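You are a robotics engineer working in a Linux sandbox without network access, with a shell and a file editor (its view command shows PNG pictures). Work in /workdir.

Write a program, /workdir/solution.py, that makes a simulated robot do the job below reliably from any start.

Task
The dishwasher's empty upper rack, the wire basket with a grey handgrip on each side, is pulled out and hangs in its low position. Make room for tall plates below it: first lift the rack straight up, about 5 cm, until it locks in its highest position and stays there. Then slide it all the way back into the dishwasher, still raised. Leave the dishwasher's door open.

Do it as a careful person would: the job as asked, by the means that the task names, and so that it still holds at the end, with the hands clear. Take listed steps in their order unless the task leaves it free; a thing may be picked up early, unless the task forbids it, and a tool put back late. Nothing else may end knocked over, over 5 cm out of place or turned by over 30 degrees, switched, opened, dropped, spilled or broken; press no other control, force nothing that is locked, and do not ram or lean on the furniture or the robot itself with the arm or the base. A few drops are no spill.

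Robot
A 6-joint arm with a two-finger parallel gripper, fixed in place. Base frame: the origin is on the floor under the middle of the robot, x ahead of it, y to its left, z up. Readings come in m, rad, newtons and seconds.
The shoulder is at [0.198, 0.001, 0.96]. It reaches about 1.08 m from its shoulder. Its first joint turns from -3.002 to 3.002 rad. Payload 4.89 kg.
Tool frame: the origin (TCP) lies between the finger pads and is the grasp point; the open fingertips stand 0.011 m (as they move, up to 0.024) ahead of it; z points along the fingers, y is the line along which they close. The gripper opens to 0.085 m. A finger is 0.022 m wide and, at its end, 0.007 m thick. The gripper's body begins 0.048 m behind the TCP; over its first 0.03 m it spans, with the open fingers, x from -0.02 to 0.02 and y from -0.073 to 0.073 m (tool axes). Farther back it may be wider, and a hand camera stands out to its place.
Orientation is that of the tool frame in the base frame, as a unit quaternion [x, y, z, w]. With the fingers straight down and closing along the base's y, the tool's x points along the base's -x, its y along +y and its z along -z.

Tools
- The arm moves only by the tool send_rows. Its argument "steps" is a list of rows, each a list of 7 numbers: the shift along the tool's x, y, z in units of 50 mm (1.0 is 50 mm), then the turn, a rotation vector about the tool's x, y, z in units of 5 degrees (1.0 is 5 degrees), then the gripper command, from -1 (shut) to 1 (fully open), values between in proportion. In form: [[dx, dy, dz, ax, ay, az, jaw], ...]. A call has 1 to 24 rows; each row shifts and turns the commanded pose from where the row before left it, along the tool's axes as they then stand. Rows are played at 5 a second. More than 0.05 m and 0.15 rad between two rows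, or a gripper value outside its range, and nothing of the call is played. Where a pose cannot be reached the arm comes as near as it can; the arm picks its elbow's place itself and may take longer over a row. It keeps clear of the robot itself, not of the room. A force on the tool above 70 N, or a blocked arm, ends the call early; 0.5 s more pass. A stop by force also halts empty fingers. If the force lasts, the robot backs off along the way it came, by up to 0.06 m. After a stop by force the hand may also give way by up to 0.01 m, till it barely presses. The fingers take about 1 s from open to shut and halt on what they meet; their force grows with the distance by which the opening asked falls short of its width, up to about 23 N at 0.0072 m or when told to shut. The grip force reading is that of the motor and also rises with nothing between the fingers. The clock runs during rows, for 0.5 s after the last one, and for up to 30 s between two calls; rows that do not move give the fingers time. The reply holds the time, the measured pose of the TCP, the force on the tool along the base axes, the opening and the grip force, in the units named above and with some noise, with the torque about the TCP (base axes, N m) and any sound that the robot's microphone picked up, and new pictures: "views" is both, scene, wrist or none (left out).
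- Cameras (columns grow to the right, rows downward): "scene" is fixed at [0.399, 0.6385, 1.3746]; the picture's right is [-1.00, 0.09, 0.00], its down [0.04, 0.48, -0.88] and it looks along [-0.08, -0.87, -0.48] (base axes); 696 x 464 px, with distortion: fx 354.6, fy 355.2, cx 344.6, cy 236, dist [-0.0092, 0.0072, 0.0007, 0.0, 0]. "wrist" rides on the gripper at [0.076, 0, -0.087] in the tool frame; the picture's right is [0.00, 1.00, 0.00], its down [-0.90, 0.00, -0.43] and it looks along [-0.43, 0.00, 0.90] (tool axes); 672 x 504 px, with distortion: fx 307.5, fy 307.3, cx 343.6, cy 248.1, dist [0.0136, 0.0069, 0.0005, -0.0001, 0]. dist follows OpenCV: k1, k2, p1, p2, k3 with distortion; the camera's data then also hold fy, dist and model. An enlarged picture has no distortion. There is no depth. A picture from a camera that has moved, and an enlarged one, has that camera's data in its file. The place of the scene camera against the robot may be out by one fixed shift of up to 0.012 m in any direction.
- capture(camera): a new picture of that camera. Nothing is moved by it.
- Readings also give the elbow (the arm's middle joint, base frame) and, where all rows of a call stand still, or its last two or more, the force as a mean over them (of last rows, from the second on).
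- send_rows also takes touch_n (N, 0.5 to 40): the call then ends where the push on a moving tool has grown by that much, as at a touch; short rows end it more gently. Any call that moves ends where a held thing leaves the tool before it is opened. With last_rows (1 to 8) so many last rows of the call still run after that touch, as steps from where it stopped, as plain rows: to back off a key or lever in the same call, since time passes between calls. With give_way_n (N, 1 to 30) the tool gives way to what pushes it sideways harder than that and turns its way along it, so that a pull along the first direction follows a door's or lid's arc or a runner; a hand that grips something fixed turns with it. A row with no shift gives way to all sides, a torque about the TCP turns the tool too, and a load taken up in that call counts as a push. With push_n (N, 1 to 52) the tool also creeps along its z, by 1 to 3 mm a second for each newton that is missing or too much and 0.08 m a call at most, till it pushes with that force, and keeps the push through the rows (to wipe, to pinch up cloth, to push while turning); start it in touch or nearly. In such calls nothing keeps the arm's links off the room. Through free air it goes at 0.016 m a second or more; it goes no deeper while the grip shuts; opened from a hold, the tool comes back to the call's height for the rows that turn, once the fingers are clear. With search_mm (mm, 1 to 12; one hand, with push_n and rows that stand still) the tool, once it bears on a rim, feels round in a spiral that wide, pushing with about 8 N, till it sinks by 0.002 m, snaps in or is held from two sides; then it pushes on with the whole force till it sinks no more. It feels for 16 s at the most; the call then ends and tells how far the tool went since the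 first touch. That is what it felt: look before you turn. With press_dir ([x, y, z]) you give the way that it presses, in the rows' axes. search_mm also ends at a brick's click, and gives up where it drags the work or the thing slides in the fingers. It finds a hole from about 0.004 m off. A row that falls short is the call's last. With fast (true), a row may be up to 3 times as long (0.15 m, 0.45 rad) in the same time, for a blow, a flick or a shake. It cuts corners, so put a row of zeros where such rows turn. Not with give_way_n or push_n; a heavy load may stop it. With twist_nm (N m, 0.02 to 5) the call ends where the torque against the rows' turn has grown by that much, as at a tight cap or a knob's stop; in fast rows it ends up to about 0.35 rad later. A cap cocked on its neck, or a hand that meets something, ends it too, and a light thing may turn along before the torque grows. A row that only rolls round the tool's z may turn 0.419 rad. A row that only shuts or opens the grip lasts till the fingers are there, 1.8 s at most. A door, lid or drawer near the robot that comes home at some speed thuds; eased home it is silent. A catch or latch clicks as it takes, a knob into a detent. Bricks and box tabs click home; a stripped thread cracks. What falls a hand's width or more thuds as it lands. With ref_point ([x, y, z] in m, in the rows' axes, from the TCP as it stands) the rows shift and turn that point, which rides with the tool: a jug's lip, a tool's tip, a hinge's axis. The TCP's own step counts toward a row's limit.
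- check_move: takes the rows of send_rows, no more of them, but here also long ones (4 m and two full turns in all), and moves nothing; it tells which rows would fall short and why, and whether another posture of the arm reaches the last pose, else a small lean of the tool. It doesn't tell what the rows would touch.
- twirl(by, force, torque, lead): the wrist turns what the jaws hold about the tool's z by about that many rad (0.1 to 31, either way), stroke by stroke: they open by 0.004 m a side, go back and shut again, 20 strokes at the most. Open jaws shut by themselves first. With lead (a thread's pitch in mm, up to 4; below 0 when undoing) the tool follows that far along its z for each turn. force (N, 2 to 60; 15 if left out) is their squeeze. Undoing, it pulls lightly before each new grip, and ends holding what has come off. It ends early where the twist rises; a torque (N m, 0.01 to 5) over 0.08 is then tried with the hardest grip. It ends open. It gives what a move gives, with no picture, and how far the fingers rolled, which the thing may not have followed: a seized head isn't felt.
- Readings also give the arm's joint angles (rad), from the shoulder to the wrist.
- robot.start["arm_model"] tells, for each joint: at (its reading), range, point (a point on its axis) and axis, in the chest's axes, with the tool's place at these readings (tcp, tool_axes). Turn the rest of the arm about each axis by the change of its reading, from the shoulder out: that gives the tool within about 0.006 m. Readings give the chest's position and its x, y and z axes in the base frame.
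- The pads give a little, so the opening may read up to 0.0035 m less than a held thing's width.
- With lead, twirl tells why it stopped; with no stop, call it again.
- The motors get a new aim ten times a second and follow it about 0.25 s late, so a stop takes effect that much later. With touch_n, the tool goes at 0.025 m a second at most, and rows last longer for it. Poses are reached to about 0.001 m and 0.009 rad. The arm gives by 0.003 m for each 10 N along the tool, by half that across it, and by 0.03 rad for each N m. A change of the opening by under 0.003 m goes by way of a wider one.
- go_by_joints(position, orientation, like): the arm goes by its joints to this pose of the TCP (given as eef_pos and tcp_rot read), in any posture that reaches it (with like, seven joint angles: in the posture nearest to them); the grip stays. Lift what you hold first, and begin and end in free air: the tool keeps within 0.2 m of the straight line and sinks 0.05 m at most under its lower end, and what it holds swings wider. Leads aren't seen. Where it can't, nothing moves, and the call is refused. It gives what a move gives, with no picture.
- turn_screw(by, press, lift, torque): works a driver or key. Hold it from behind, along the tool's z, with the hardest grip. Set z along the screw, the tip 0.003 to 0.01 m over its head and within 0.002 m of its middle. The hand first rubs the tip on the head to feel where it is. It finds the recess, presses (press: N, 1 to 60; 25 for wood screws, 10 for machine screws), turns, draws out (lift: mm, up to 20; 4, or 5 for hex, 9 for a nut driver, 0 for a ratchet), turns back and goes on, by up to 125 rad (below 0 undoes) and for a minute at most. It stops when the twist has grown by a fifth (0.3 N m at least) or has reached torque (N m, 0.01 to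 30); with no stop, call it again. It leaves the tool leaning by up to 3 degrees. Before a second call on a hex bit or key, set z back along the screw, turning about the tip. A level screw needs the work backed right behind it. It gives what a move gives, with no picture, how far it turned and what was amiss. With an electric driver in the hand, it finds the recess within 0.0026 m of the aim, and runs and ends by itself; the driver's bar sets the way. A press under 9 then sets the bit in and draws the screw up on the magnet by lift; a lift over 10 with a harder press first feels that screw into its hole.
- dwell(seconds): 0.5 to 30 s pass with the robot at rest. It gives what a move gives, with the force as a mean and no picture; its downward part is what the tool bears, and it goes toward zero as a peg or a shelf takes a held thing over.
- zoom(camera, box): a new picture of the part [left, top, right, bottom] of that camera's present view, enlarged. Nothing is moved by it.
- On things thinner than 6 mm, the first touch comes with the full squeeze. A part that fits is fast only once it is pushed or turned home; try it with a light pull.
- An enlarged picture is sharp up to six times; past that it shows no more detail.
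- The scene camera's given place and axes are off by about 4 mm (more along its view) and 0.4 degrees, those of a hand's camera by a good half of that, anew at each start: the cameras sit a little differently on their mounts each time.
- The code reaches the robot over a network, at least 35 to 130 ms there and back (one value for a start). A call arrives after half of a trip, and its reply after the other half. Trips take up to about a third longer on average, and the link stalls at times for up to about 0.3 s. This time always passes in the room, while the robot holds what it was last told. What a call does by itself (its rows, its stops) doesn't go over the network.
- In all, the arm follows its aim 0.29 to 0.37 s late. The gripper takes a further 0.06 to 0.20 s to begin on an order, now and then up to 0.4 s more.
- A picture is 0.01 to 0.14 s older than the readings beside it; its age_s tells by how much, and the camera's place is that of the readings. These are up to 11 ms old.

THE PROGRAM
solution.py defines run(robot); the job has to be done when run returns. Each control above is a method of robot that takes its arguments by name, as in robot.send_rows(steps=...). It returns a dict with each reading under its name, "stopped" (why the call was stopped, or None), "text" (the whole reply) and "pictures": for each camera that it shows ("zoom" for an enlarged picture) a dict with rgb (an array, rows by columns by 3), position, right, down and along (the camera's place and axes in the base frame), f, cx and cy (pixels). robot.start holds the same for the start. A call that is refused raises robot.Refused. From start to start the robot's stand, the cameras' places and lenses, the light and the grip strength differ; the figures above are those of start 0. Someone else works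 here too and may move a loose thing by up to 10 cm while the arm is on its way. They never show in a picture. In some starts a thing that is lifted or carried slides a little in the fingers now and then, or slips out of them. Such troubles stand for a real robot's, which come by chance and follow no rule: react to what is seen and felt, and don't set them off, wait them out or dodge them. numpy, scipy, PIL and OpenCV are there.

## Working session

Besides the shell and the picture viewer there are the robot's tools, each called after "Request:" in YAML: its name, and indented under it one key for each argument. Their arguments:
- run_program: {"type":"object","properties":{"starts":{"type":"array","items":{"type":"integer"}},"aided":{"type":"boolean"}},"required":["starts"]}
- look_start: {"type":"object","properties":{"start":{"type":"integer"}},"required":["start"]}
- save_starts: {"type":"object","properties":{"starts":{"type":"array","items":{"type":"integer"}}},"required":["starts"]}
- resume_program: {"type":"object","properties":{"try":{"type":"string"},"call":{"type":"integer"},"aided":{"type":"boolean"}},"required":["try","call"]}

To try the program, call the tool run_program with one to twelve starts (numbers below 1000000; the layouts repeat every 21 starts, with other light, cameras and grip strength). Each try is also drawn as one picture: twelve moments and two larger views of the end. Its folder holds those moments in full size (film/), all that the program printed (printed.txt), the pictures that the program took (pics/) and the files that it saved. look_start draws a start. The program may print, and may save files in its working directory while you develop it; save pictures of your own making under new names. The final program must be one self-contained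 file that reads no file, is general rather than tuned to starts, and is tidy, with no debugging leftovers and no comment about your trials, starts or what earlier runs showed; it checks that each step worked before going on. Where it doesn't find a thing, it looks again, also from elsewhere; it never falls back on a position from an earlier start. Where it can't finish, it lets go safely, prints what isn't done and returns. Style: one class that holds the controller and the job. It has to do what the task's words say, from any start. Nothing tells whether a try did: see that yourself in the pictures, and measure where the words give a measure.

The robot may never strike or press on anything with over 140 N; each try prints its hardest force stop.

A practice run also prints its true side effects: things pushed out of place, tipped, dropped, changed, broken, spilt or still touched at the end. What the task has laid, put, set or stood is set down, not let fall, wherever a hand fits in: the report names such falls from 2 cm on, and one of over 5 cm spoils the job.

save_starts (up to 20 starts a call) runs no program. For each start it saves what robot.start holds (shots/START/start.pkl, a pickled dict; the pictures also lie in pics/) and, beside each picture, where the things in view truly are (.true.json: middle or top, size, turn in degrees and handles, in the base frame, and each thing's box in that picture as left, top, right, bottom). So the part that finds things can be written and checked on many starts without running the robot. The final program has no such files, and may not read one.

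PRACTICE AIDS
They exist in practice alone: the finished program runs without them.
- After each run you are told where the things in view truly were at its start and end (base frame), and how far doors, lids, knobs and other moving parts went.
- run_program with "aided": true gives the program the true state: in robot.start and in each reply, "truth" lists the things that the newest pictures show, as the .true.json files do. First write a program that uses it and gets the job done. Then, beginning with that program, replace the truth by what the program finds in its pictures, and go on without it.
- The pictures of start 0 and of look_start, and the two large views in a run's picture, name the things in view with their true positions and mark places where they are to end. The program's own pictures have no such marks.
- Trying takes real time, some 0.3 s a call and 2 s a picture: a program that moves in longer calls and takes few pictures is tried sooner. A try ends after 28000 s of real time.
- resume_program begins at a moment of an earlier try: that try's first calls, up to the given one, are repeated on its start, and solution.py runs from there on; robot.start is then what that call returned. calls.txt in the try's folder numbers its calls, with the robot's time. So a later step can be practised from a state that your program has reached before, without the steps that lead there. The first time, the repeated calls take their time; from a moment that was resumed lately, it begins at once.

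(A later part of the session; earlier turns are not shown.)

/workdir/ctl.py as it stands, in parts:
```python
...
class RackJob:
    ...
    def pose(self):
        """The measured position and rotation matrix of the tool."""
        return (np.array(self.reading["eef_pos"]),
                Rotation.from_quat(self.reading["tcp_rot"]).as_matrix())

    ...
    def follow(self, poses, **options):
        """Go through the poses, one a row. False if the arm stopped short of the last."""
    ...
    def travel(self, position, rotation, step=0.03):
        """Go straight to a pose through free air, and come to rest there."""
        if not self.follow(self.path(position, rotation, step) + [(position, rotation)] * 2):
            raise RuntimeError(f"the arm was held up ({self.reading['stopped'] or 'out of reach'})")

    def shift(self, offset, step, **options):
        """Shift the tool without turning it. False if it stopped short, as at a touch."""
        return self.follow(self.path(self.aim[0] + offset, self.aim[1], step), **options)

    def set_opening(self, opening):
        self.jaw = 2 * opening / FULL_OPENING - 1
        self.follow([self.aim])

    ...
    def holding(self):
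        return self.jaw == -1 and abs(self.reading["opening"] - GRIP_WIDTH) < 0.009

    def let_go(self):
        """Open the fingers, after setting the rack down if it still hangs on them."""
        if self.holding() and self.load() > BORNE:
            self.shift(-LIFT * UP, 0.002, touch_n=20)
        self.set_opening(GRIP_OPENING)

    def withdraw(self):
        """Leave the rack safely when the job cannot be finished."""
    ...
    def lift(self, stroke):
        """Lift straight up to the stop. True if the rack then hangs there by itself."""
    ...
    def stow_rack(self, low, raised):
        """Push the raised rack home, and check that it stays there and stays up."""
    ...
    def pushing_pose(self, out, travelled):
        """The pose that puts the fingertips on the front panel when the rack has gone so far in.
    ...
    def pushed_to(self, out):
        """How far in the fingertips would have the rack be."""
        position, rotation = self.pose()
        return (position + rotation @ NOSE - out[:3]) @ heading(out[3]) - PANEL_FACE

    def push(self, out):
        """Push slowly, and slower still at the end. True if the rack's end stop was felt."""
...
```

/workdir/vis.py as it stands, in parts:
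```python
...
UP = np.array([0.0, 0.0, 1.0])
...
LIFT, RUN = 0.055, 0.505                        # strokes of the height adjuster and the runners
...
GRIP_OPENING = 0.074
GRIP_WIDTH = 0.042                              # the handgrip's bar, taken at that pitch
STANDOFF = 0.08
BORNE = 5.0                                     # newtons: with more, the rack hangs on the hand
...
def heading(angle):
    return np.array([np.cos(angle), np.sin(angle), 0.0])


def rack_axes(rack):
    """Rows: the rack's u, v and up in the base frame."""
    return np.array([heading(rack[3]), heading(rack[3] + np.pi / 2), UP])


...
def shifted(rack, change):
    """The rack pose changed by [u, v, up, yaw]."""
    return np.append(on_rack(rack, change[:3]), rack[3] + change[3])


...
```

View /workdir/pics/a.png

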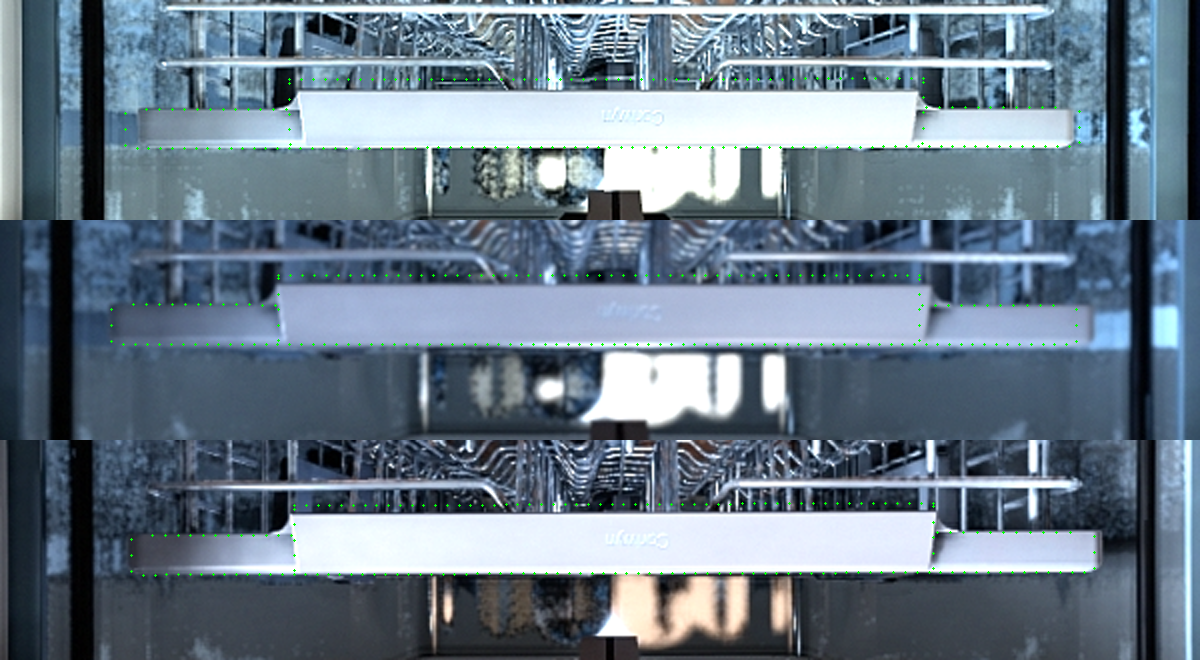

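```bash
cd /workdir && cat vis.py
```

```text
"""Raise a dishwasher's upper rack until it locks, then slide it home.

The rack is found by its grey U-shaped rim in the hand camera. One finger goes
through the slot of a handgrip, so the lift does not hang on friction. The shut
fingers then push the rack in by its front panel.

A rack pose is [x, y, z, yaw]: the point midway between the handgrips, level
with the top of the rim. The rack's own axes are u (into the dishwasher),
v (to the left) and up. All lengths are in metres.
"""
import itertools

import cv2
import numpy as np
from scipy.ndimage import gaussian_filter1d, maximum_filter1d
from scipy.spatial.transform import Rotation

UP = np.array([0.0, 0.0, 1.0])

# The rack's measures, in its own axes. Side -1 is the right one, +1 the left.
RIM_HEIGHTS = np.arange(0.64, 0.761, 0.02)      # above the floor, where the rim is sought
RIM_DEPTH = 0.021
FRONT_OUTER, FRONT_INNER = -0.211, -0.1945
RAIL_FACES = {-1: (-0.260, -0.245), 1: (0.254, 0.238)}     # outer, inner
GRIP_FACES = {-1: (-0.2605, -0.2435), 1: (0.2595, 0.2425)}
GRIP_FRONT, GRIP_BOTTOM = -0.067, -0.087
SLOT_FRONT, SLOT_BACK, SLOT_TOP = -0.039, 0.045, -0.0375
BUTTON_FRONT, BUTTON_BACK, BUTTON_TOP, BUTTON_HALF_WIDTH = 0.033, 0.086, 0.008, 0.006
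PANEL_FACE, PANEL_BOTTOM, PANEL_ENDS = -0.217, -0.036, (-0.167, 0.165)
LIFT, RUN = 0.055, 0.505                        # strokes of the height adjuster and the runners

# The gripper.
FULL_OPENING = 0.085
NOSE = np.array([-0.011, 0.0, 0.022])           # leading edge of the shut fingertips, tool axes
FINGER_TIP = np.array([0.011, 0.0, 0.024])      # their edge nearest the top of the picture
GRIP_PITCH = np.radians(28)                     # below level, as the finger enters the slot
GRIP_OPENING = 0.074
GRIP_WIDTH = 0.042                              # the handgrip's bar, taken at that pitch
STANDOFF = 0.08
BORNE = 5.0                                     # newtons: with more, the rack hangs on the hand

# Looking.
SURVEY_RADIUS, SURVEY_HEIGHT = 0.37, 1.36       # the camera's place while the rack is sought
RIM_LIKELY, RIM_FITS, FRONT_FITS = 0.55, 0.74, 0.5      # least scores of a match and of the fits


# ---------------------------------------------------------------- geometry

def unit(vector):
    return vector / np.linalg.norm(vector)


def heading(angle):
    return np.array([np.cos(angle), np.sin(angle), 0.0])


def rack_axes(rack):
    """Rows: the rack's u, v and up in the base frame."""
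    return np.array([heading(rack[3]), heading(rack[3] + np.pi / 2), UP])


def on_rack(rack, points):
    """Points in the rack's axes, given in the base frame."""
    return rack[:3] + np.asarray(points) @ rack_axes(rack)


def shifted(rack, change):
    """The rack pose changed by [u, v, up, yaw]."""
    return np.append(on_rack(rack, change[:3]), rack[3] + change[3])


def orientation(z, x):
    """The rotation matrix with this z axis and with its x axis nearest to x."""
    z = unit(z)
    x = unit(x - z * (x @ z))
    return np.column_stack([x, np.cross(z, x), z])


def project(picture, points):
    """Pixels (column, row) of points in the base frame."""
    rays = points - picture["position"]
    depth = np.maximum(rays @ picture["along"], 1e-3)
    x, y = rays @ picture["right"] / depth, rays @ picture["down"] / depth
    k1, k2, p1, p2, k3 = picture.get("dist", np.zeros(5))
    r2 = x * x + y * y
    gain = 1 + r2 * (k1 + r2 * (k2 + r2 * k3))
    x, y = (x * gain + 2 * p1 * x * y + p2 * (r2 + 2 * x * x),
            y * gain + 2 * p2 * x * y + p1 * (r2 + 2 * y * y))
    return np.stack([picture["f"] * x + picture["cx"],
                     picture.get("fy", picture["f"]) * y + picture["cy"]], axis=-1)


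# ---------------------------------------------------------------- the rack's edges

def line(u, v, z):
    """An edge along one of the rack's axes: that coordinate is given as a pair."""
    return np.array(np.broadcast_arrays(u, v, z), float).T


def button_line(side):
    return line((BUTTON_FRONT + 0.006, BUTTON_BACK - 0.006), np.mean(GRIP_FACES[side]), BUTTON_TOP)


def button_edges(side):
    middle = np.mean(GRIP_FACES[side])
    across = (middle - BUTTON_HALF_WIDTH + 0.002, middle + BUTTON_HALF_WIDTH - 0.002)
    along = (BUTTON_FRONT + 0.005, BUTTON_BACK - 0.005)
    return ([line(along, middle + s * BUTTON_HALF_WIDTH, BUTTON_TOP) for s in (-1, 1)]
            + [line(u, across, BUTTON_TOP) for u in (BUTTON_FRONT, BUTTON_BACK)])


def seen_from_above():
    """Lines on the rack, in three lists: along edges, over plain faces and over black parts."""
    edges = [line(FRONT_INNER, (-0.23, 0.225), 0)]
    faces = [line((FRONT_OUTER + FRONT_INNER) / 2, (-0.24, 0.24), 0)]
    for side, panel_end in zip((-1, 1), PANEL_ENDS):
        (outer, inner), plate = RAIL_FACES[side], GRIP_FACES[side][1]
        rail, grip = (FRONT_INNER + 0.01, GRIP_FRONT - 0.005), (GRIP_FRONT + 0.005, 0.01)
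        edges += [line(FRONT_OUTER, (panel_end + side * 0.005, inner), 0),
                  line(rail, outer, 0), line(rail, inner, 0), line(rail, inner, -RIM_DEPTH),
                  line(grip, GRIP_FACES[side][0], 0), line(grip, plate, 0),
                  line((SLOT_FRONT + 0.005, SLOT_BACK), plate, SLOT_TOP),
                  line(GRIP_FRONT, plate, (GRIP_BOTTOM + 0.005, -RIM_DEPTH))]
        edges += button_edges(side)
        faces += [line(rail, (outer + inner) / 2, 0), line(grip, np.mean(GRIP_FACES[side]), 0),
                  line(grip, plate, SLOT_TOP / 2)]
    return edges, faces, [button_line(side) for side in (-1, 1)]


def seen_from_front():
    """The same for the front panel and the rim beside it."""
    edges = [line(PANEL_FACE, PANEL_ENDS, PANEL_BOTTOM), line(FRONT_OUTER, (-0.25, 0.245), 0)]
    faces = [line(PANEL_FACE, (-0.15, 0.15), PANEL_BOTTOM * part) for part in (0.25, 0.75)]
    for side, panel_end in zip((-1, 1), PANEL_ENDS):
        outer, inner = RAIL_FACES[side]
        edges += [line(FRONT_OUTER, (panel_end + side * 0.005, inner), -RIM_DEPTH),
                  line(PANEL_FACE, panel_end, (PANEL_BOTTOM + 0.002, -0.002)),
                  line(FRONT_OUTER + 0.005, outer, (-RIM_DEPTH + 0.002, -0.002))]
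    return edges, faces, []


# ---------------------------------------------------------------- vision

def best(matches):
    """Of (score, thing) pairs, the one with the highest score."""
    return max(matches, key=lambda match: match[0])


def prepare(picture, finger_tip):
    """The picture, with log brightness and redness as channels and the last row free of fingers."""
    rgb = cv2.GaussianBlur(picture["rgb"].astype(np.float32), (0, 0), 0.6)
    redness = (rgb[..., 0] - rgb[..., 2]) / (rgb[..., 0] + rgb[..., 2] + 30)
    return dict(picture, channels=np.dstack([np.log(rgb.mean(axis=2) + 25), redness]),
                last_row=min(project(picture, finger_tip)[1], len(rgb) - 3))


def in_view(picture, pixels):
    column, row = pixels[..., 0], pixels[..., 1]
    return ((column > 2) & (column < picture["rgb"].shape[1] - 3)
            & (row > 2) & (row < picture["last_row"]))


def sample(picture, pixels):
    """The channels at an array of pixels."""
    flat = pixels.reshape(len(pixels), -1, 2).astype(np.float32)
    values = cv2.remap(picture["channels"], flat, None, cv2.INTER_LINEAR,
                       borderMode=cv2.BORDER_REPLICATE)
    return values.reshape(pixels.shape)


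def plan_view(picture, middle, offsets):
    """Maps over a level plane: smooth grey, edge direction (two parts) and what is in view."""
    pixels = project(picture, middle + offsets[:, None, None] * [1, 0, 0]
                     + offsets[None, :, None] * [0, 1, 0])
    seen, plan = in_view(picture, pixels), sample(picture, pixels)
    dx = cv2.Sobel(plan, cv2.CV_32F, 0, 1, scale=1 / 8)
    dy = cv2.Sobel(plan, cv2.CV_32F, 1, 0, scale=1 / 8)
    xx, yy, xy = (dx * dx).sum(axis=2), (dy * dy).sum(axis=2), (dx * dy).sum(axis=2)
    smooth = 1 / (1 + ((xx + yy) / 0.06 ** 2) ** 2)
    not_wood = np.clip((0.16 - plan[..., 1]) / 0.1, 0, 1)
    not_dark = np.clip((plan[..., 0] - np.log(55)) / 0.3, 0, 1)
    weight = seen / (xx + yy + 0.05 ** 2)
    return np.dstack([seen * smooth * not_wood * not_dark,
                      (xx - yy) * weight, 2 * xy * weight, seen]).astype(np.float32)


def bar_map(grey, edge, seen, axis, length):
    """How much each cell looks like the middle of a grey bar that has an edge on either side."""
    def spread(values, cells):
        return cv2.dilate(values, np.ones((cells, 1) if axis == 0 else (1, cells), np.uint8))

    edge = np.maximum(edge, 0)
    near, far = spread(edge, 3), spread(edge, 11)
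    flanked = np.maximum(np.roll(near, 3, axis) * np.roll(far, -7, axis),
                         np.roll(near, -3, axis) * np.roll(far, 7, axis))
    bar = spread(grey * np.sqrt(flanked), 2) + 0.12 * (1 - seen)
    return np.maximum(cv2.blur(bar, (length, 1) if axis == 0 else (1, length)), 0)


def rim_candidates(picture, bearing, cell=0.003, count=200):
    """For each height, (score, rack pose) of the rim's best match with a yaw near the bearing."""
    def cells(length):
        return int(round(length / cell))

    def match(maps, middle, yaw):
        c, s = np.cos(yaw), np.sin(yaw)
        turn = np.array([[c, s, count * (1 - c - s)], [-s, c, count * (1 + s - c)]])
        grey, cosine, sine, seen = cv2.split(cv2.warpAffine(
            maps, turn, maps.shape[:2], flags=cv2.INTER_LINEAR | cv2.WARP_INVERSE_MAP))
        across = cosine * np.float32(np.cos(2 * yaw)) + sine * np.float32(np.sin(2 * yaw))
        front = bar_map(grey, across, seen, 0, cells(0.48))
        sides = bar_map(grey, -across, seen, 1, cells(0.22))
        score = np.roll(front, -cells((FRONT_OUTER + FRONT_INNER) / 2), 0)
        for faces in RAIL_FACES.values():
            score = score * np.roll(sides, (cells(0.085), -cells(np.mean(faces))), (0, 1))
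        i, j = np.unravel_index(score.argmax(), score.shape)
        return np.cbrt(score[i, j]), shifted(np.append(middle, yaw), [offsets[i], offsets[j], 0, 0])

    offsets = np.arange(-count, count + 1) * cell
    sight = picture["along"] - 0.3 * picture["down"]
    found = []
    for height in RIM_HEIGHTS:
        middle = picture["position"] + sight * (height - picture["position"][2]) / sight[2]
        maps = plan_view(picture, middle, offsets)
        found.append(best(match(maps, middle, bearing + turn)
                          for turn in np.radians(np.arange(-70, 71, 2))))
    return found


def pieces_of(model, lengths=(0.02, 0.02, 0.006), points=7):
    """The model's lines cut into short rows of points, and the kind of line each is from."""
    pieces, kinds = [], []
    for kind, lines in enumerate(model):
        for start, end in lines:
            count = max(1, round(np.linalg.norm(end - start) / lengths[kind]))
            pieces += list(np.linspace(start, end, count * points).reshape(count, points, 3))
            kinds += [kind] * count
    return np.array(pieces), np.array(kinds)


def agreement(picture, rack, model, changes, blur):
    """For each change of the rack pose, how well the model then suits the picture (0 to 1)."""
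    pieces, kinds = pieces_of(model)
    pixels = project(picture, on_rack(rack, pieces))
    seen = in_view(picture, pixels).all(axis=1)
    if seen.mean() < 0.7:
        return np.zeros(len(changes))
    pieces, kinds, pixels = pieces[seen], kinds[seen], pixels[seen]
    normals = (pixels[:, -1] - pixels[:, 0])[:, ::-1] * [1, -1]
    normals /= np.linalg.norm(normals, axis=1, keepdims=True) + 1e-9

    # How far each change moves each piece across itself, in quarter pixels.
    slopes = [((project(picture, on_rack(shifted(rack, 1e-3 * axis), pieces)) - pixels)
               .mean(axis=1) * normals).sum(axis=1) / 1e-3 for axis in np.eye(4)]
    moves = np.rint(4 * changes @ slopes).astype(int)
    reach = np.abs(moves).max() + 16

    # How much the picture looks like an edge, a plain face or a black part across each piece.
    across = np.arange(-reach - 2, reach + 3)[:, None] / 4
    profiles = sample(picture, pixels[:, :, None] + across * normals[:, None, None])
    steps = profiles[:, :, 4:] - profiles[:, :, :-4]
    contrast = np.linalg.norm(steps.mean(axis=1), axis=2)
    brightness = profiles[:, :, 2:-2, 0].mean(axis=1)
    edge = contrast / (maximum_filter1d(contrast, 25) + 0.02)
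    plain = 1 / (1 + (np.linalg.norm(steps, axis=3).mean(axis=1) / 0.05) ** 2)
    black = np.clip((maximum_filter1d(brightness, 49) - brightness) / 0.8, 0, 1)
    suits = gaussian_filter1d(np.choose(kinds[:, None], [edge, plain, black]), 4 * blur)
    return suits[np.arange(len(pieces)), moves + reach].mean(axis=1)


def fit_pose(picture, rack, model, spans, steps):
    """(quality, rack pose) of the best fit near this pose, found from coarse to fine.

    Each row of spans is a change [u, v, up, yaw] that is searched both ways.
    """
    grid = np.array(list(itertools.product(np.linspace(-1, 1, 2 * steps + 1), repeat=len(spans))))
    for scale in (1, 0.4, 0.1):
        changes = grid @ spans * scale
        scores = agreement(picture, rack, model, changes, blur=scale)
        rack = shifted(rack, changes[scores.argmax()])
    return scores.max(), rack


def fit_rim(picture, rack):
    """fit_pose for a look from above, with the widest search along the line of sight."""
    sight = rack_axes(rack) @ unit(on_rack(rack, [-0.1, 0, 0]) - picture["position"])
    spans = np.array([[0.012, 0, 0, 0], [0, 0.012, 0, 0], [*(0.02 * sight), 0], [0, 0, 0, 0.035]])
    return fit_pose(picture, rack, seen_from_above(), spans, steps=6)


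def buttons_show(picture, rack):
    """Whether both black release buttons are seen where this rack pose puts them."""
    for side in (-1, 1):
        button = np.linspace(*button_line(side), 9)
        grip = button - [0.09, 0, BUTTON_TOP]
        pixels = project(picture, on_rack(rack, [button, grip]))
        black, grey = sample(picture, pixels)[..., 0].mean(axis=1)
        if not in_view(picture, pixels).all() or grey - black < 0.4:
            return False
    return True
```

```bash
cd /workdir && cat ctl.py && cat dbg.py && ls runs
```

```text
# ---------------------------------------------------------------- the job

class RackJob:
    """Moves the arm, and with it finds, raises and stows the rack."""

    def __init__(self, robot):
        self.robot = robot
        self.reading = robot.start
        self.aim = self.pose()              # the commanded pose, from which rows are counted
        self.jaw = 1.0
        self.clicked = False
        self.to_do = ["raising the rack", "sliding the rack in"]

        position, rotation = self.aim
        camera = robot.start["pictures"]["wrist"]
        self.camera_place = rotation.T @ (camera["position"] - position)
        self.camera_axes = rotation.T @ np.column_stack([camera[k] for k in ("right", "down", "along")])
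        self.base = np.array(robot.start["arm_model"]["point"][0]) * [1, 1, 0]

    def run(self):
        try:
            low = self.find_rack()
            raised = self.raise_rack(low)
            self.to_do.pop(0)
            self.stow_rack(low, raised)
            print("Done: the rack is locked in its highest position and is all the way in.")
        except (RuntimeError, self.robot.Refused) as trouble:
            print(f"Not done: {' and '.join(self.to_do)}, because {trouble}.")
            self.withdraw()

    # ------------------------------------------------------------ moving

    def pose(self):
        """The measured position and rotation matrix of the tool."""
        return (np.array(self.reading["eef_pos"]),
                Rotation.from_quat(self.reading["tcp_rot"]).as_matrix())

    def rows(self, poses):
        """The rows that lead from the commanded pose through these poses."""
        rows = []
        for (p0, r0), (p1, r1) in zip([self.aim] + poses, poses):
            turn = Rotation.from_matrix(r0.T @ r1).as_rotvec(degrees=True)
            rows.append([*(r0.T @ (p1 - p0) / 0.05).tolist(), *(turn / 5).tolist(), self.jaw])
        return rows

    def follow(self, poses, **options):
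        """Go through the poses, one a row. False if the arm stopped short of the last."""
        for first in range(0, len(poses), 24):
            batch = poses[first:first + 24]
            self.reading = self.robot.send_rows(steps=self.rows(batch), views="none", **options)
            self.clicked |= "click" in str(self.reading.get("heard", ""))
            if self.reading["stopped"] or "out of reach" in self.reading["text"]:
                self.aim = self.pose()
                return False
            self.aim = batch[-1]
        return True

    def path(self, position, rotation, step):
        """Evenly spaced poses on the straight way from the commanded pose to this one."""
        p0, r0 = self.aim
        turn = Rotation.from_matrix(r0.T @ rotation).as_rotvec()
        count = int(max(np.linalg.norm(position - p0) / step, np.linalg.norm(turn) / 0.1)) + 1
        return [(p0 + part * (position - p0), r0 @ Rotation.from_rotvec(part * turn).as_matrix())
                for part in np.arange(1, count + 1) / count]

    def travel(self, position, rotation, step=0.03):
        """Go straight to a pose through free air, and come to rest there."""
        if not self.follow(self.path(position, rotation, step) + [(position, rotation)] * 2):
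            raise RuntimeError(f"the arm was held up ({self.reading['stopped'] or 'out of reach'})")

    def shift(self, offset, step, **options):
        """Shift the tool without turning it. False if it stopped short, as at a touch."""
        return self.follow(self.path(self.aim[0] + offset, self.aim[1], step), **options)

    def set_opening(self, opening):
        self.jaw = 2 * opening / FULL_OPENING - 1
        self.follow([self.aim])

    def load(self):
        """The weight that the tool bears, in newtons."""
        self.reading = self.robot.dwell(seconds=0.6)
        return -self.reading.get("mean force", self.reading["contact_force"])[2]

    def holding(self):
        return self.jaw == -1 and abs(self.reading["opening"] - GRIP_WIDTH) < 0.009

    def let_go(self):
        """Open the fingers, after setting the rack down if it still hangs on them."""
        if self.holding() and self.load() > BORNE:
            self.shift(-LIFT * UP, 0.002, touch_n=20)
        self.set_opening(GRIP_OPENING)

    def withdraw(self):
        """Leave the rack safely when the job cannot be finished."""
        try:
            if self.holding():
                self.let_go()
            self.shift(-STANDOFF * self.aim[1][:, 2], 0.01, touch_n=15)
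        except self.robot.Refused as refusal:
            print(f"The hand could not be drawn back: {refusal}")

    # ------------------------------------------------------------ looking

    def look(self, place, target, down):
        """A prepared picture from the hand camera at this place; down is the picture's downward way."""
        picture_down, left, along = orientation(target - place, down).T
        axes = np.column_stack([-left, picture_down, along])
        rotation = Rotation.from_matrix(axes @ self.camera_axes.T).as_matrix()
        self.travel(place - rotation @ self.camera_place, rotation)
        picture = self.robot.capture(camera="wrist")["pictures"]["wrist"]
        position, rotation = self.pose()
        return prepare(picture, position + rotation @ FINGER_TIP)

    def find_rack(self):
        """Look down all round the robot, from where the hand is outward, until the rack shows."""
        position, rotation = self.aim
        self.travel(position + UP * max(0.0, SURVEY_HEIGHT - 0.2 - position[2]), rotation)
        start = np.arctan2(*(position - self.base)[1::-1])
        bearings = [start + turn for turn in 0.6 * np.array([0, 1, -1, 2, -2, 3, -3])]
        for bearing in (b for b in bearings if abs(b) < 2.3):
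            self.swing_to(bearing)
            outward = heading(bearing)
            place = self.base + SURVEY_RADIUS * outward + SURVEY_HEIGHT * UP
            picture = self.look(place, place + 0.55 * outward - UP, outward)
            score, guess = best(rim_candidates(picture, bearing))
            rack = self.measure_rack(guess) if score > RIM_LIKELY else None
            if rack is not None:
                return rack
        raise RuntimeError("the rack was not found")

    def swing_to(self, bearing):
        """Carry the hand round the base, at the height of the survey, to near this bearing."""
        start = np.arctan2(*(self.aim[0] - self.base)[1::-1])
        for part in np.linspace(start, bearing, int(abs(bearing - start) / 0.7) + 2)[1:-1]:
            place = self.base + (SURVEY_RADIUS + 0.08) * heading(part) + (SURVEY_HEIGHT - 0.1) * UP
            self.travel(place, orientation(-UP, -heading(part)))

    def measure_rack(self, guess):
        """The rack's pose as seen from above this guess, or None if no view bears it out."""
        for place in ([-0.13, 0, 0.52], [-0.16, -0.1, 0.56], [-0.16, 0.1, 0.56], [-0.08, 0, 0.46]):
            picture = self.look(on_rack(guess, place), on_rack(guess, [0.1, 0, 0]), heading(guess[3]))
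            bearing = np.arctan2(*(guess[:3] - self.base)[1::-1])
            candidates = rim_candidates(picture, bearing)
            quality, rack = best(fit_rim(picture, rack) for _, rack in candidates)
            if quality > RIM_FITS and buttons_show(picture, rack):
                return rack
            if best(candidates)[0] > RIM_LIKELY:
                guess = best(candidates)[1]
        return None

    # ------------------------------------------------------------ raising

    def raise_rack(self, low):
        """Lift the rack until it is seen to stay at the top; gives its pose there."""
        rack = low
        for bias in (0.003, -0.007, 0.012):
            stroke = low[2] + LIFT - rack[2]
            position, rotation = self.approach_handgrip(rack, bias)
            locked = self.take_handgrip(position) and self.lift(stroke)
            self.let_go()
            self.travel(self.aim[0] - STANDOFF * rotation[:, 2], rotation, step=0.01)
            self.travel(self.aim[0] + 0.12 * UP, rotation)
            rack = self.measure_rack(shifted(rack, [0, 0, stroke if locked else 0, 0]))
            if rack is None:
                rack = self.find_rack()
            print(f"The rack stands {1000 * (rack[2] - low[2]):.0f} mm higher than at first.")
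            if rack[2] - low[2] > LIFT - 0.008:
                return rack
        raise RuntimeError("the rack does not stay in its highest position")

    def approach_handgrip(self, rack, bias):
        """Stand off outside the nearer handgrip that is in reach; gives the pose that grips it.

        The fingers close across the bar above the slot; bias raises the aim.
        """
        u, v, _ = rack_axes(rack)
        nearer = 1 if (self.base - rack[:3]) @ v > 0 else -1
        for side in (nearer, -nearer):
            inward = -side * v * np.cos(GRIP_PITCH) - UP * np.sin(GRIP_PITCH)
            rotation = orientation(inward, -u)
            position = on_rack(rack, [0, np.mean(GRIP_FACES[side]), SLOT_TOP / 2 + bias]) + 0.004 * inward
            outside = position - STANDOFF * inward
            above = outside + 0.15 * UP
            way = [(point, rotation) for point in (above, outside, position, position + 0.09 * UP)]
            if "would fall short" not in self.robot.check_move(steps=self.rows(way)):
                self.jaw = 2 * GRIP_OPENING / FULL_OPENING - 1
                self.travel(above, rotation)
                self.travel(outside, rotation, step=0.02)
                return position, rotation
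        raise RuntimeError("neither handgrip is in reach")

    def take_handgrip(self, position):
        """Put the lower finger through the slot, feel for the bar above it, centre on it and grip."""
        self.shift(position - self.aim[0], 0.005, touch_n=6)
        if np.linalg.norm(self.pose()[0] - position) > 0.01:
            print("The finger did not go into the handgrip's slot.")
            return False
        closing = self.aim[1][:, 1] * np.sign(self.aim[1][2, 1])
        play = (GRIP_OPENING - GRIP_WIDTH) / 2
        if self.shift(2 * play * closing, 0.0014, touch_n=5):
            print("No handgrip was felt above the finger.")
            self.shift(-2 * play * closing, 0.005, touch_n=6)
            return False
        self.shift(-play * closing, 0.005)
        self.set_opening(0)
        if not self.holding():
            print("The fingers did not close on the handgrip.")
        return self.holding()

    def lift(self, stroke):
        """Lift straight up to the stop. True if the rack then hangs there by itself."""
        top = self.pose()[0][2] + stroke
        self.shift(max(stroke - 0.01, 0.005) * UP, 0.002, touch_n=38)
        for firmness in (12, 18, 24):
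            if not self.holding():
                print("The handgrip slipped out of the fingers.")
                return False
            self.shift((top + 0.02 - self.aim[0][2]) * UP, 0.0013, touch_n=firmness)
            self.aim = self.pose()
            self.shift(-0.002 * UP, 0.002)
            if self.load() < BORNE and self.holding() and self.pose()[0][2] > top - 0.01:
                return True
        return False

    # ------------------------------------------------------------ sliding in

    def stow_rack(self, low, raised):
        """Push the raised rack home, and check that it stays there and stays up."""
        out = np.array([low[0], low[1], raised[2], raised[3]])
        travelled = (raised - out)[:3] @ heading(out[3])
        self.jaw = -1.0
        position, rotation = self.pushing_pose(out, travelled - 0.03)
        self.travel(position + 0.15 * UP, rotation)
        for _ in range(3):
            self.travel(*self.pushing_pose(out, travelled - 0.03), step=0.02)
            felt_home = self.push(out)
            self.travel(*self.pushing_pose(out, self.pushed_to(out) - 0.05), step=0.01)
            rack = self.measure_front(out)
            if rack is None:
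                raise RuntimeError("the rack is not seen raised and in its place" if felt_home
                                   else "the rack did not run home")
            travelled = (rack - out)[:3] @ heading(out[3])
            print(f"The rack went in by {1000 * travelled:.0f} mm.")
            if felt_home and travelled > self.home - 0.015:
                return
        raise RuntimeError("the rack does not go all the way in")

    def pushing_pose(self, out, travelled):
        """The pose that puts the fingertips on the front panel when the rack has gone so far in.

        The hand starts steep, to keep off the robot's stand, and ends flat, to pass under the counter.
        """
        u = heading(out[3])
        pitch = np.radians(np.interp(travelled, [0, 0.33], [75, 25]))
        rotation = orientation(u * np.cos(pitch) - UP * np.sin(pitch), -u - UP)
        return on_rack(out, [PANEL_FACE + travelled, 0, PANEL_BOTTOM / 2]) - rotation @ NOSE, rotation

    def pushed_to(self, out):
        """How far in the fingertips would have the rack be."""
        position, rotation = self.pose()
        return (position + rotation @ NOSE - out[:3]) @ heading(out[3]) - PANEL_FACE

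    def push(self, out):
        """Push slowly, and slower still at the end. True if the rack's end stop was felt."""
        self.clicked = False
        for firmness in (12, 18, 24):
            here = self.pushed_to(out)
            slow = max(here, RUN - 0.03)
            marks = np.concatenate([np.arange(here + 0.002, slow, 0.02),
                                    np.arange(slow + 0.002, RUN + 0.03, 0.0015)])
            if self.follow([self.pushing_pose(out, mark) for mark in marks], touch_n=firmness):
                return False
            self.home = self.pushed_to(out)
            if self.home > RUN - 0.015 or (self.clicked and self.home > RUN / 2):
                return True
        return False

    def measure_front(self, out):
        """The raised rack's pose as seen from in front of the dishwasher, or None."""
        home = shifted(out, [self.home, 0, 0, 0])
        spans = np.diag([0.03, 0.015, 0.015, 0])[:3]
        for place in ([-0.32, 0, 0], [-0.35, 0.04, 0.02], [-0.35, -0.04, -0.02]):
            panel = on_rack(home, [PANEL_FACE, 0, 0])
            picture = self.look(panel + place @ rack_axes(home), panel, UP)
            quality, rack = fit_pose(picture, home, seen_from_front(), spans, steps=12)
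            print("front", quality, rack_axes(out) @ (rack - out)[:3])
            if quality > FRONT_FITS:
                return rack
        return None


def run(robot):
    RackJob(robot).run()


import pickle as _pk
class _Log:
    def __init__(s,r): s._r=r; s.start=r.start; s.Refused=r.Refused; s.f=open('log.txt','w'); s.pics=[]; s.n=0
    def __getattr__(s,name):
        fn=getattr(s._r,name)
        def call(**k):
            r=fn(**k); s.n+=1
            std=('time','eef_pos','tcp_rot','contact_force','mean force','moment','opening','grip_force','joint angles','elbow','chest position','chest axes',"joints allow a turn about the tool's z of")
            ex=[l for l in r['text'].split('\n') if l.split(':')[0] not in std]
            s.f.write('%d %s n%d %s t%s p%s f%s op%s gf%s %s\n'%(s.n,name[:4],len(k.get('steps',[])),k.get('touch_n',''),r.get('time'),r.get('eef_pos'),r.get('mean force',r.get('contact_force')),r.get('opening'),r.get('grip_force'),ex if name!='capture' else '')); s.f.flush()
            if name=='capture':
                s.pics.append(dict(r['pictures']['wrist'],tcp=s.last['eef_pos'],rot=s.last['tcp_rot'])); _pk.dump(s.pics,open('pics.pkl','wb'))
            elif 'eef_pos' in r: s.last=r
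            return r
        return call
def run(robot):
    RackJob(_Log(robot)).run()
002_start0
003_start0
004_start3
005_start2
006_start1
006_start11
006_start13
006_start15
006_start18
006_start20
006_start4
006_start5
006_start6
006_start7
006_start8
006_start9
007_start1
007_start15
007_start5
```

```bash
cd /workdir && cut -c1-330 runs/007_start5/log.txt; cat runs/007_start5/printed.txt
```

```text
1 send n12  t3.1 p[0.2506, -0.5451, 1.1599] f[-0.12, 0.5, 0.65] op0.0853 gf0.1 []
2 send n15  t6.9 p[0.2088, -0.4243, 1.2774] f[-0.01, 0.16, -0.14] op0.0853 gf0.0 []
3 capt n0  tNone pNone fNone opNone gfNone 
4 send n13  t12.8 p[0.479, -0.4064, 1.0918] f[0.8, -0.07, -0.15] op0.0853 gf0.1 []
5 capt n0  tNone pNone fNone opNone gfNone 
6 chec n4  tNone pNone fNone opNone gfNone ['every row is in reach']
7 send n16  t20.4 p[0.2885, -0.668, 0.8509] f[-0.13, 0.2, 0.52] op0.0743 gf0.0 []
8 send n10  t23.2 p[0.2885, -0.6677, 0.7015] f[-0.07, -0.15, -0.36] op0.0743 gf0.1 []
9 send n16 6 t27.2 p[0.339, -0.6183, 0.6633] f[-0.2, -0.5, 0.2] op0.0743 gf0.1 []
10 send n23 5 t30.2 p[0.3438, -0.6142, 0.6745] f[-0.5, -1.0, -0.6] op0.0745 gf1.1 ["stopped in row 12: the force on the tool changed by as much as was asked; the commanded pose now lies on the row's line, as far along as the tool got"]
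11 send n4  t31.8 p[0.338, -0.6197, 0.661] f[-0.4, -0.7, -0.6] op0.0743 gf0.1 []
12 send n1  t34.0 p[0.3377, -0.6197, 0.6606] f[-0.02, -2.11, 0.06] op0.0425 gf34.6 []
13 send n23 38 t39.4 p[0.338, -0.6198, 0.7033] f[-4.1, -1.4, -19.4] op0.0425 gf34.3 []
14 send n24 12 t42.7 p[0.3385, -0.6202, 0.7158] f[-1.6, -2.5, -20.6] op0.0425 gf34.5 ["stopped in row 13: the force on the tool changed by as much as was asked; the commanded pose now lies on the row's line, as far along as the tool got"]
15 send n2  t43.8 p[0.3383, -0.6202, 0.7155] f[-0.3, -1.5, -15.4] op0.0425 gf34.3 []
16 dwel n0  t45.0 p[0.3382, -0.6202, 0.7155] f[-0.05, -1.42, -16.67] op0.0425 gf34.2 []
17 send n17 18 t47.4 p[0.3378, -0.6201, 0.7158] f[-0.3, -3.0, -21.2] op0.0425 gf34.8 ["stopped in row 9: the force on the tool changed by as much as was asked; the commanded pose now lies on the row's line, as far along as the tool got"]
18 send n2  t48.5 p[0.3377, -0.62, 0.7156] f[-3.8, -2.0, -17.0] op0.0425 gf35.0 []
19 dwel n0  t49.7 p[0.3378, -0.6201, 0.7156] f[-2.67, -1.57, -16.81] op0.0425 gf34.0 []
20 send n17 24 t52.3 p[0.3376, -0.62, 0.716] f[0.6, -3.8, -24.3] op0.0425 gf34.2 ["stopped in row 10: the force on the tool changed by as much as was asked; the commanded pose now lies on the row's line, as far along as the tool got"]
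21 send n2  t53.4 p[0.3376, -0.6201, 0.7156] f[-2.3, -3.4, -20.0] op0.0425 gf34.2 []
22 dwel n0  t54.6 p[0.3377, -0.6202, 0.7156] f[-2.75, -1.44, -17.88] op0.0425 gf34.7 []
23 dwel n0  t55.8 p[0.3377, -0.6202, 0.7157] f[-2.94, -1.27, -16.48] op0.0425 gf34.4 []
24 send n24 20 t57.3 p[0.3381, -0.6206, 0.7156] f[1.0, -2.6, -16.1] op0.0425 gf34.1 ["stopped in row 5: the force on the tool changed by as much as was asked; the commanded pose now lies on the row's line, as far along as the tool got"]
25 send n1  t59.3 p[0.3379, -0.6206, 0.7157] f[0.16, -0.01, -3.29] op0.0744 gf0.1 []
26 send n10  t62.1 p[0.2881, -0.6692, 0.754] f[0.11, -0.03, -0.16] op0.0744 gf0.0 []
27 send n7  t64.2 p[0.2874, -0.6695, 0.8739] f[-0.16, 0.34, 0.6] op0.0744 gf0.1 []
28 send n16  t68.2 p[0.4762, -0.4044, 1.1128] f[-0.32, 0.51, 0.24] op0.0744 gf0.0 []
29 capt n0  tNone pNone fNone opNone gfNone 
30 send n13  t75.0 p[0.3322, -0.2576, 0.8894] f[-0.32, 0.4, -0.07] op0.0 gf19.3 []
31 send n10  t77.8 p[0.3305, -0.2568, 0.7398] f[0.07, -0.09, 0.15] op0.0 gf18.5 []
32 send n24 12 t96.8 p[0.6487, -0.5762, 0.7185] f[-2.2, 3.0, 1.5] op0.0 gf25.1 []
33 send n24 12 t103.6 p[0.7008, -0.6292, 0.7169] f[-7.0, 9.0, 0.9] op0.0 gf24.8 ['heard: click']
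34 send n17 12 t105.0 p[0.7008, -0.6291, 0.7169] f[-1.5, 0.1, 0.8] op0.0 gf25.0 ["stopped in row 4: the force on the tool changed by as much as was asked; the commanded pose now lies on the row's line, as far along as the tool got"]
35 send n8  t107.4 p[0.6655, -0.5946, 0.7183] f[-0.02, 0.14, 0.19] op0.0 gf19.4 []
36 send n7  t109.5 p[0.5713, -0.4994, 0.7671] f[-0.76, 0.8, 0.22] op0.0 gf19.4 []
37 capt n0  tNone pNone fNone opNone gfNone 
The rack stands 56 mm higher than at first.
front 0.80427974 [ 0.49021382 -0.00575    -0.002125  ]
The rack went in by 490 mm.
Done: the rack is locked in its highest position and is all the way in.
```

```bash
cd /workdir && cut -c1-330 runs/007_start1/log.txt; cat runs/007_start1/printed.txt; cat geo.py; cat ov.py
```

```text
1 send n9  t2.5 p[-0.0123, 0.5886, 1.1623] f[-0.17, -0.65, 0.45] op0.0852 gf0.1 []
2 send n19  t7.1 p[0.005, 0.4465, 1.2766] f[0.17, -0.34, 0.11] op0.0852 gf0.0 []
3 capt n0  tNone pNone fNone opNone gfNone 
4 send n15  t13.4 p[0.3283, 0.5485, 1.1095] f[0.14, 0.42, -0.18] op0.0852 gf0.1 []
5 capt n0  tNone pNone fNone opNone gfNone 
6 chec n4  tNone pNone fNone opNone gfNone ['every row is in reach']
7 send n16  t20.4 p[0.5935, 0.3621, 0.8555] f[0.25, -0.33, -0.06] op0.0744 gf0.0 []
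8 send n10  t23.2 p[0.5945, 0.3632, 0.7051] f[0.19, 0.06, -0.37] op0.0744 gf0.1 []
9 send n16 6 t27.1 p[0.5442, 0.4115, 0.6665] f[-0.1, 0.1, 0.3] op0.0744 gf0.0 []
10 send n23 5 t29.6 p[0.5413, 0.4147, 0.6737] f[1.2, -0.6, -2.5] op0.0748 gf0.5 ["stopped in row 9: the force on the tool changed by as much as was asked; the commanded pose now lies on the row's line, as far along as the tool got"]
11 send n4  t31.2 p[0.5469, 0.4098, 0.6602] f[0.9, 0.8, 0.2] op0.0739 gf0.0 []
12 send n1  t33.4 p[0.547, 0.4094, 0.6597] f[1.93, -0.53, -0.19] op0.0425 gf30.1 []
13 send n23 38 t38.8 p[0.547, 0.4094, 0.6983] f[9.3, -3.6, -21.8] op0.0425 gf30.7 []
14 send n24 12 t42.3 p[0.5468, 0.4093, 0.714] f[1.0, -1.1, -4.8] op0.0425 gf30.4 ["stopped in row 15: the force on the tool changed by as much as was asked; the commanded pose now lies on the row's line, as far along as the tool got"]
15 send n2  t43.5 p[0.5468, 0.4093, 0.714] f[0.6, -1.0, 4.4] op0.0425 gf30.9 []
16 dwel n0  t44.7 p[0.5467, 0.4094, 0.7139] f[0.97, -1.09, 4.62] op0.0425 gf31.2 []
17 dwel n0  t46.0 p[0.5466, 0.4094, 0.7139] f[0.54, -1.3, 4.59] op0.0425 gf29.8 []
18 send n1  t48.0 p[0.5466, 0.4095, 0.7138] f[-0.01, -0.29, 0.1] op0.074 gf0.1 []
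19 send n10  t50.7 p[0.5973, 0.359, 0.7511] f[-0.12, -0.02, 0.06] op0.074 gf0.0 []
20 send n7  t52.9 p[0.5973, 0.3598, 0.87] f[-0.18, 0.2, 0.56] op0.074 gf0.0 []
21 send n17  t57.0 p[0.3301, 0.5543, 1.1718] f[-0.22, 0.1, 0.34] op0.074 gf0.0 []
22 capt n0  tNone pNone fNone opNone gfNone 
23 send n14  t64.1 p[0.183, 0.4041, 0.8943] f[-0.1, -0.27, -0.28] op0.0 gf25.1 []
24 send n10  t66.9 p[0.1826, 0.4047, 0.7421] f[0.03, 0.08, 0.04] op0.0 gf24.8 []
25 send n24 12 t85.9 p[0.5063, 0.7221, 0.7205] f[-2.0, -1.3, 1.2] op0.0 gf21.7 []
26 send n24 12 t92.7 p[0.5567, 0.774, 0.7184] f[-6.1, -7.9, 1.4] op0.0 gf21.2 ['heard: click']
27 send n17 12 t94.2 p[0.5567, 0.7739, 0.7184] f[-0.3, -1.2, 1.3] op0.0 gf25.1 ["stopped in row 4: the force on the tool changed by as much as was asked; the commanded pose now lies on the row's line, as far along as the tool got"]
28 send n8  t96.5 p[0.5206, 0.74, 0.7199] f[-0.26, 0.19, 0.06] op0.0 gf25.2 []
29 send n7  t98.7 p[0.4268, 0.6447, 0.7715] f[-0.72, -0.89, -0.04] op0.0 gf24.8 []
30 capt n0  tNone pNone fNone opNone gfNone 
The rack stands 54 mm higher than at first.
front 0.8311549 [ 0.53800957  0.01875    -0.002625  ]
The rack went in by 538 mm.
Done: the rack is locked in its highest position and is all the way in.
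import numpy as np,cv2,pickle
Z=np.array([0,0,1.])
ST={'A':(np.array([0.623,-0.337,0]),-np.pi/4),'B':(np.array([0.517,-0.4435,0]),-np.pi/4),'C':(np.array([0.3725,0.5875,0]),np.pi/4)}
def fr(k):
    O,y=ST[k]; u=np.array([np.cos(y),np.sin(y),0]); return O,u,np.cross(Z,u)
def proj(p,X):
    d=X-p['position']; z=d@p['along']; x=d@p['right']/z; y=d@p['down']/z
    if p.get('dist') is not None:
        k1,k2,p1,p2,k3=p['dist']; r=x*x+y*y; g=1+r*(k1+r*(k2+r*k3))
        x,y=x*g+2*p1*x*y+p2*(r+2*x*x), y*g+p1*(r+2*y*y)+2*p2*x*y
    return np.stack([p['f']*x+p['cx'],p.get('fy',p['f'])*y+p['cy']],-1)
def ortho(p,org,ea,eb,ar,br,res,grid=0.01):
    a=np.arange(ar[0],ar[1],res*np.sign(ar[1]-ar[0])); b=np.arange(br[0],br[1],res*np.sign(br[1]-br[0]))
    X=org+a[None,:,None]*ea+b[:,None,None]*eb
    m=proj(p,X).astype(np.float32)
    im=cv2.remap(np.ascontiguousarray(p['rgb'][:,:,::-1]),m[...,0],m[...,1],cv2.INTER_CUBIC)
    ov=im.copy()
    for g in np.arange(np.ceil(min(ar)/grid),max(ar)/grid):
        i=int(np.argmin(abs(a-g*grid))); cv2.line(ov,(i,0),(i,len(b)),(0,255,255),1)
        if g%2==0: cv2.putText(im,'%d'%round(g*grid*1000),(i-10,12),0,0.4,(0,255,0),1)
    for g in np.arange(np.ceil(min(br)/grid),max(br)/grid):
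        i=int(np.argmin(abs(b-g*grid))); cv2.line(ov,(0,i),(len(a),i),(0,255,255),1)
        cv2.putText(im,'%d'%round(g*grid*1000),(0,i+4),0,0.4,(0,255,0),1)
    return cv2.addWeighted(im,0.8,ov,0.2,0)
import numpy as np,cv2
from scipy.spatial.transform import Rotation as Rot
import vis as S
def prep(p):
    R=Rot.from_quat(p['rot']).as_matrix(); return S.prepare(p,np.array(p['tcp'])+R@np.array([0.011,0,0.011]))
def over(p,racks,edges,box,sc=2,gain=1.0):
    im=np.clip(p['rgb'][box[1]:box[3],box[0]:box[2],::-1]*gain,0,255).astype(np.uint8); im=cv2.resize(im,None,fx=sc,fy=sc,interpolation=cv2.INTER_CUBIC)
    for r,col in zip(racks,[(0,255,0),(0,0,255)]):
        for e in edges:
            X=np.linspace(e[0],e[1],max(3,int(np.linalg.norm(e[1]-e[0])/0.006)))
            for q in (S.project(p,S.on_rack(r,X))-box[:2]+0.5)*sc-0.5:
                cv2.circle(im,(int(round(q[0])),int(round(q[1]))),1,col,-1)
    return im
```

```bash
cd /workdir && python - <<'EOF'
s=open('ctl.py').read()
old=s[s.index("    def load(self):"):s.index("    def withdraw(self):")]
new='''    def holding(self):
        return self.jaw == -1 and abs(self.reading["opening"] - GRIP_WIDTH) < 0.009

    def set_down(self):
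        """Lower the hand, step by step, until the rack no longer hangs on it."""
        for _ in range(25):
            self.reading = self.robot.dwell(seconds=0.6)
            load = -self.reading.get("mean force", self.reading["contact_force"])[2]
            if load < BORNE or not self.holding():
                return
            self.shift(-min(load, 25) * ARM_GIVE * UP, 0.002)

'''
s=s.replace(old,new)
s=s.replace('''            if self.holding():
                self.let_go()
''','''            if self.holding():
                self.set_down()
                self.set_opening(GRIP_OPENING)
''')
s=s.replace('''            self.let_go()
            self.travel(self.aim[0] - STANDOFF''','''            self.set_opening(GRIP_OPENING)
            self.travel(self.aim[0] - STANDOFF''')
old=s[s.index("    def lift(self, stroke):"):s.index("    # ------------------------------------------------------------ sliding in")]
new='''    def lift(self, stroke):
        """Lift straight up to the stop and ease off. True if the rack then stays there by itself."""
        top = self.pose()[0][2] + stroke
        for firmness in (12, 18, 24):
            self.shift(max(top - 0.01 - self.pose()[0][2], 0.005) * UP, 0.002, touch_n=38)
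            self.shift((top + 0.02 - self.aim[0][2]) * UP, 0.0013, touch_n=firmness)
            self.set_down()
            self.aim = self.pose()
            if not self.holding():
                print("The handgrip slipped out of the fingers.")
                return False
            if self.pose()[0][2] > top - 0.01:
                return True
        return False

'''
s=s.replace(old,new)
s=s.replace('''            raise RuntimeError(f"the arm was held up ({self.reading['stopped'] or 'out of reach'})")
''','''            raise RuntimeError(f"the arm was held up ({self.reading['stopped'] or 'out of reach'})")
        self.aim = self.pose()
''')
old=s[s.index("    def stow_rack(self, low, raised):"):s.index("    def pushing_pose(")]
new='''    def stow_rack(self, low, raised):
        """Push the raised rack home, and check that it stays there and stays up."""
        out = np.array([low[0], low[1], raised[2], raised[3]])
        travelled = (raised - out)[:3] @ heading(out[3])
        self.jaw = -1.0
        position, rotation = self.pushing_pose(out, travelled - 0.03)
        self.travel(position + 0.15 * UP, rotation)
        for _ in range(3):
            self.travel(*self.pushing_pose(out, travelled - 0.03), step=0.02)
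            home = self.push(out)
            print("home", home, self.clicked)
            self.travel(*self.pushing_pose(out, home - 0.05), step=0.01)
            rack = self.measure_front(shifted(out, [home, 0, 0, 0]))
            if rack is None:
                raise RuntimeError("the rack is not seen raised and in its place")
            travelled = (rack - out)[:3] @ heading(out[3])
            print(f"The rack went in by {1000 * travelled:.0f} mm.")
            if travelled > home - 0.035:
                return
        raise RuntimeError("the rack does not stay in")

'''
s=s.replace(old,new)
old=s[s.index("    def push(self, out):"):s.index("        spans = np.diag")]
new='''    def push(self, out):
        """Push slowly, and slower still at the end; gives how far in the rack's end stop was felt."""
        self.clicked = False
        for firmness in (12, 18, 24):
            here = self.pushed_to(out)
            slow = max(here, RUN - 0.022)
            for marks in (np.linspace(here, slow, 25)[1:], np.linspace(slow, RUN + 0.025, 25)[1:]):
                if marks[-1] > here and not self.follow([self.pushing_pose(out, mark) for mark in marks],
                                                        touch_n=firmness):
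                    break
            else:
                raise RuntimeError("no end stop was felt where the rack should be home")
            reached = self.pushed_to(out)
            if reached > RUN - 0.015 or (self.clicked and reached > RUN / 2):
                return reached
        raise RuntimeError(f"the rack sticks after {1000 * reached:.0f} mm")

    def measure_front(self, home):
        """The raised rack's pose as seen from in front of the dishwasher, or None."""
'''
s=s.replace(old,new)
s=s.replace('''            print("front", quality, rack_axes(out) @ (rack - out)[:3])
''','''            print("front", quality, rack_axes(home) @ (rack - home)[:3])
''')
open('ctl.py','w').write(s)
v=open('vis.py').read()
v=v.replace('''BORNE = 5.0                                     # newtons: with more, the rack hangs on the hand
''','''BORNE = 5.0                                     # newtons: with more, the rack hangs on the hand
ARM_GIVE = 0.0002                               # per newton
''')
open('vis.py','w').write(v)
EOF
cat vis.py ctl.py dbg.py > solution.py && python -c "import solution"
```

```text
(no output)
```

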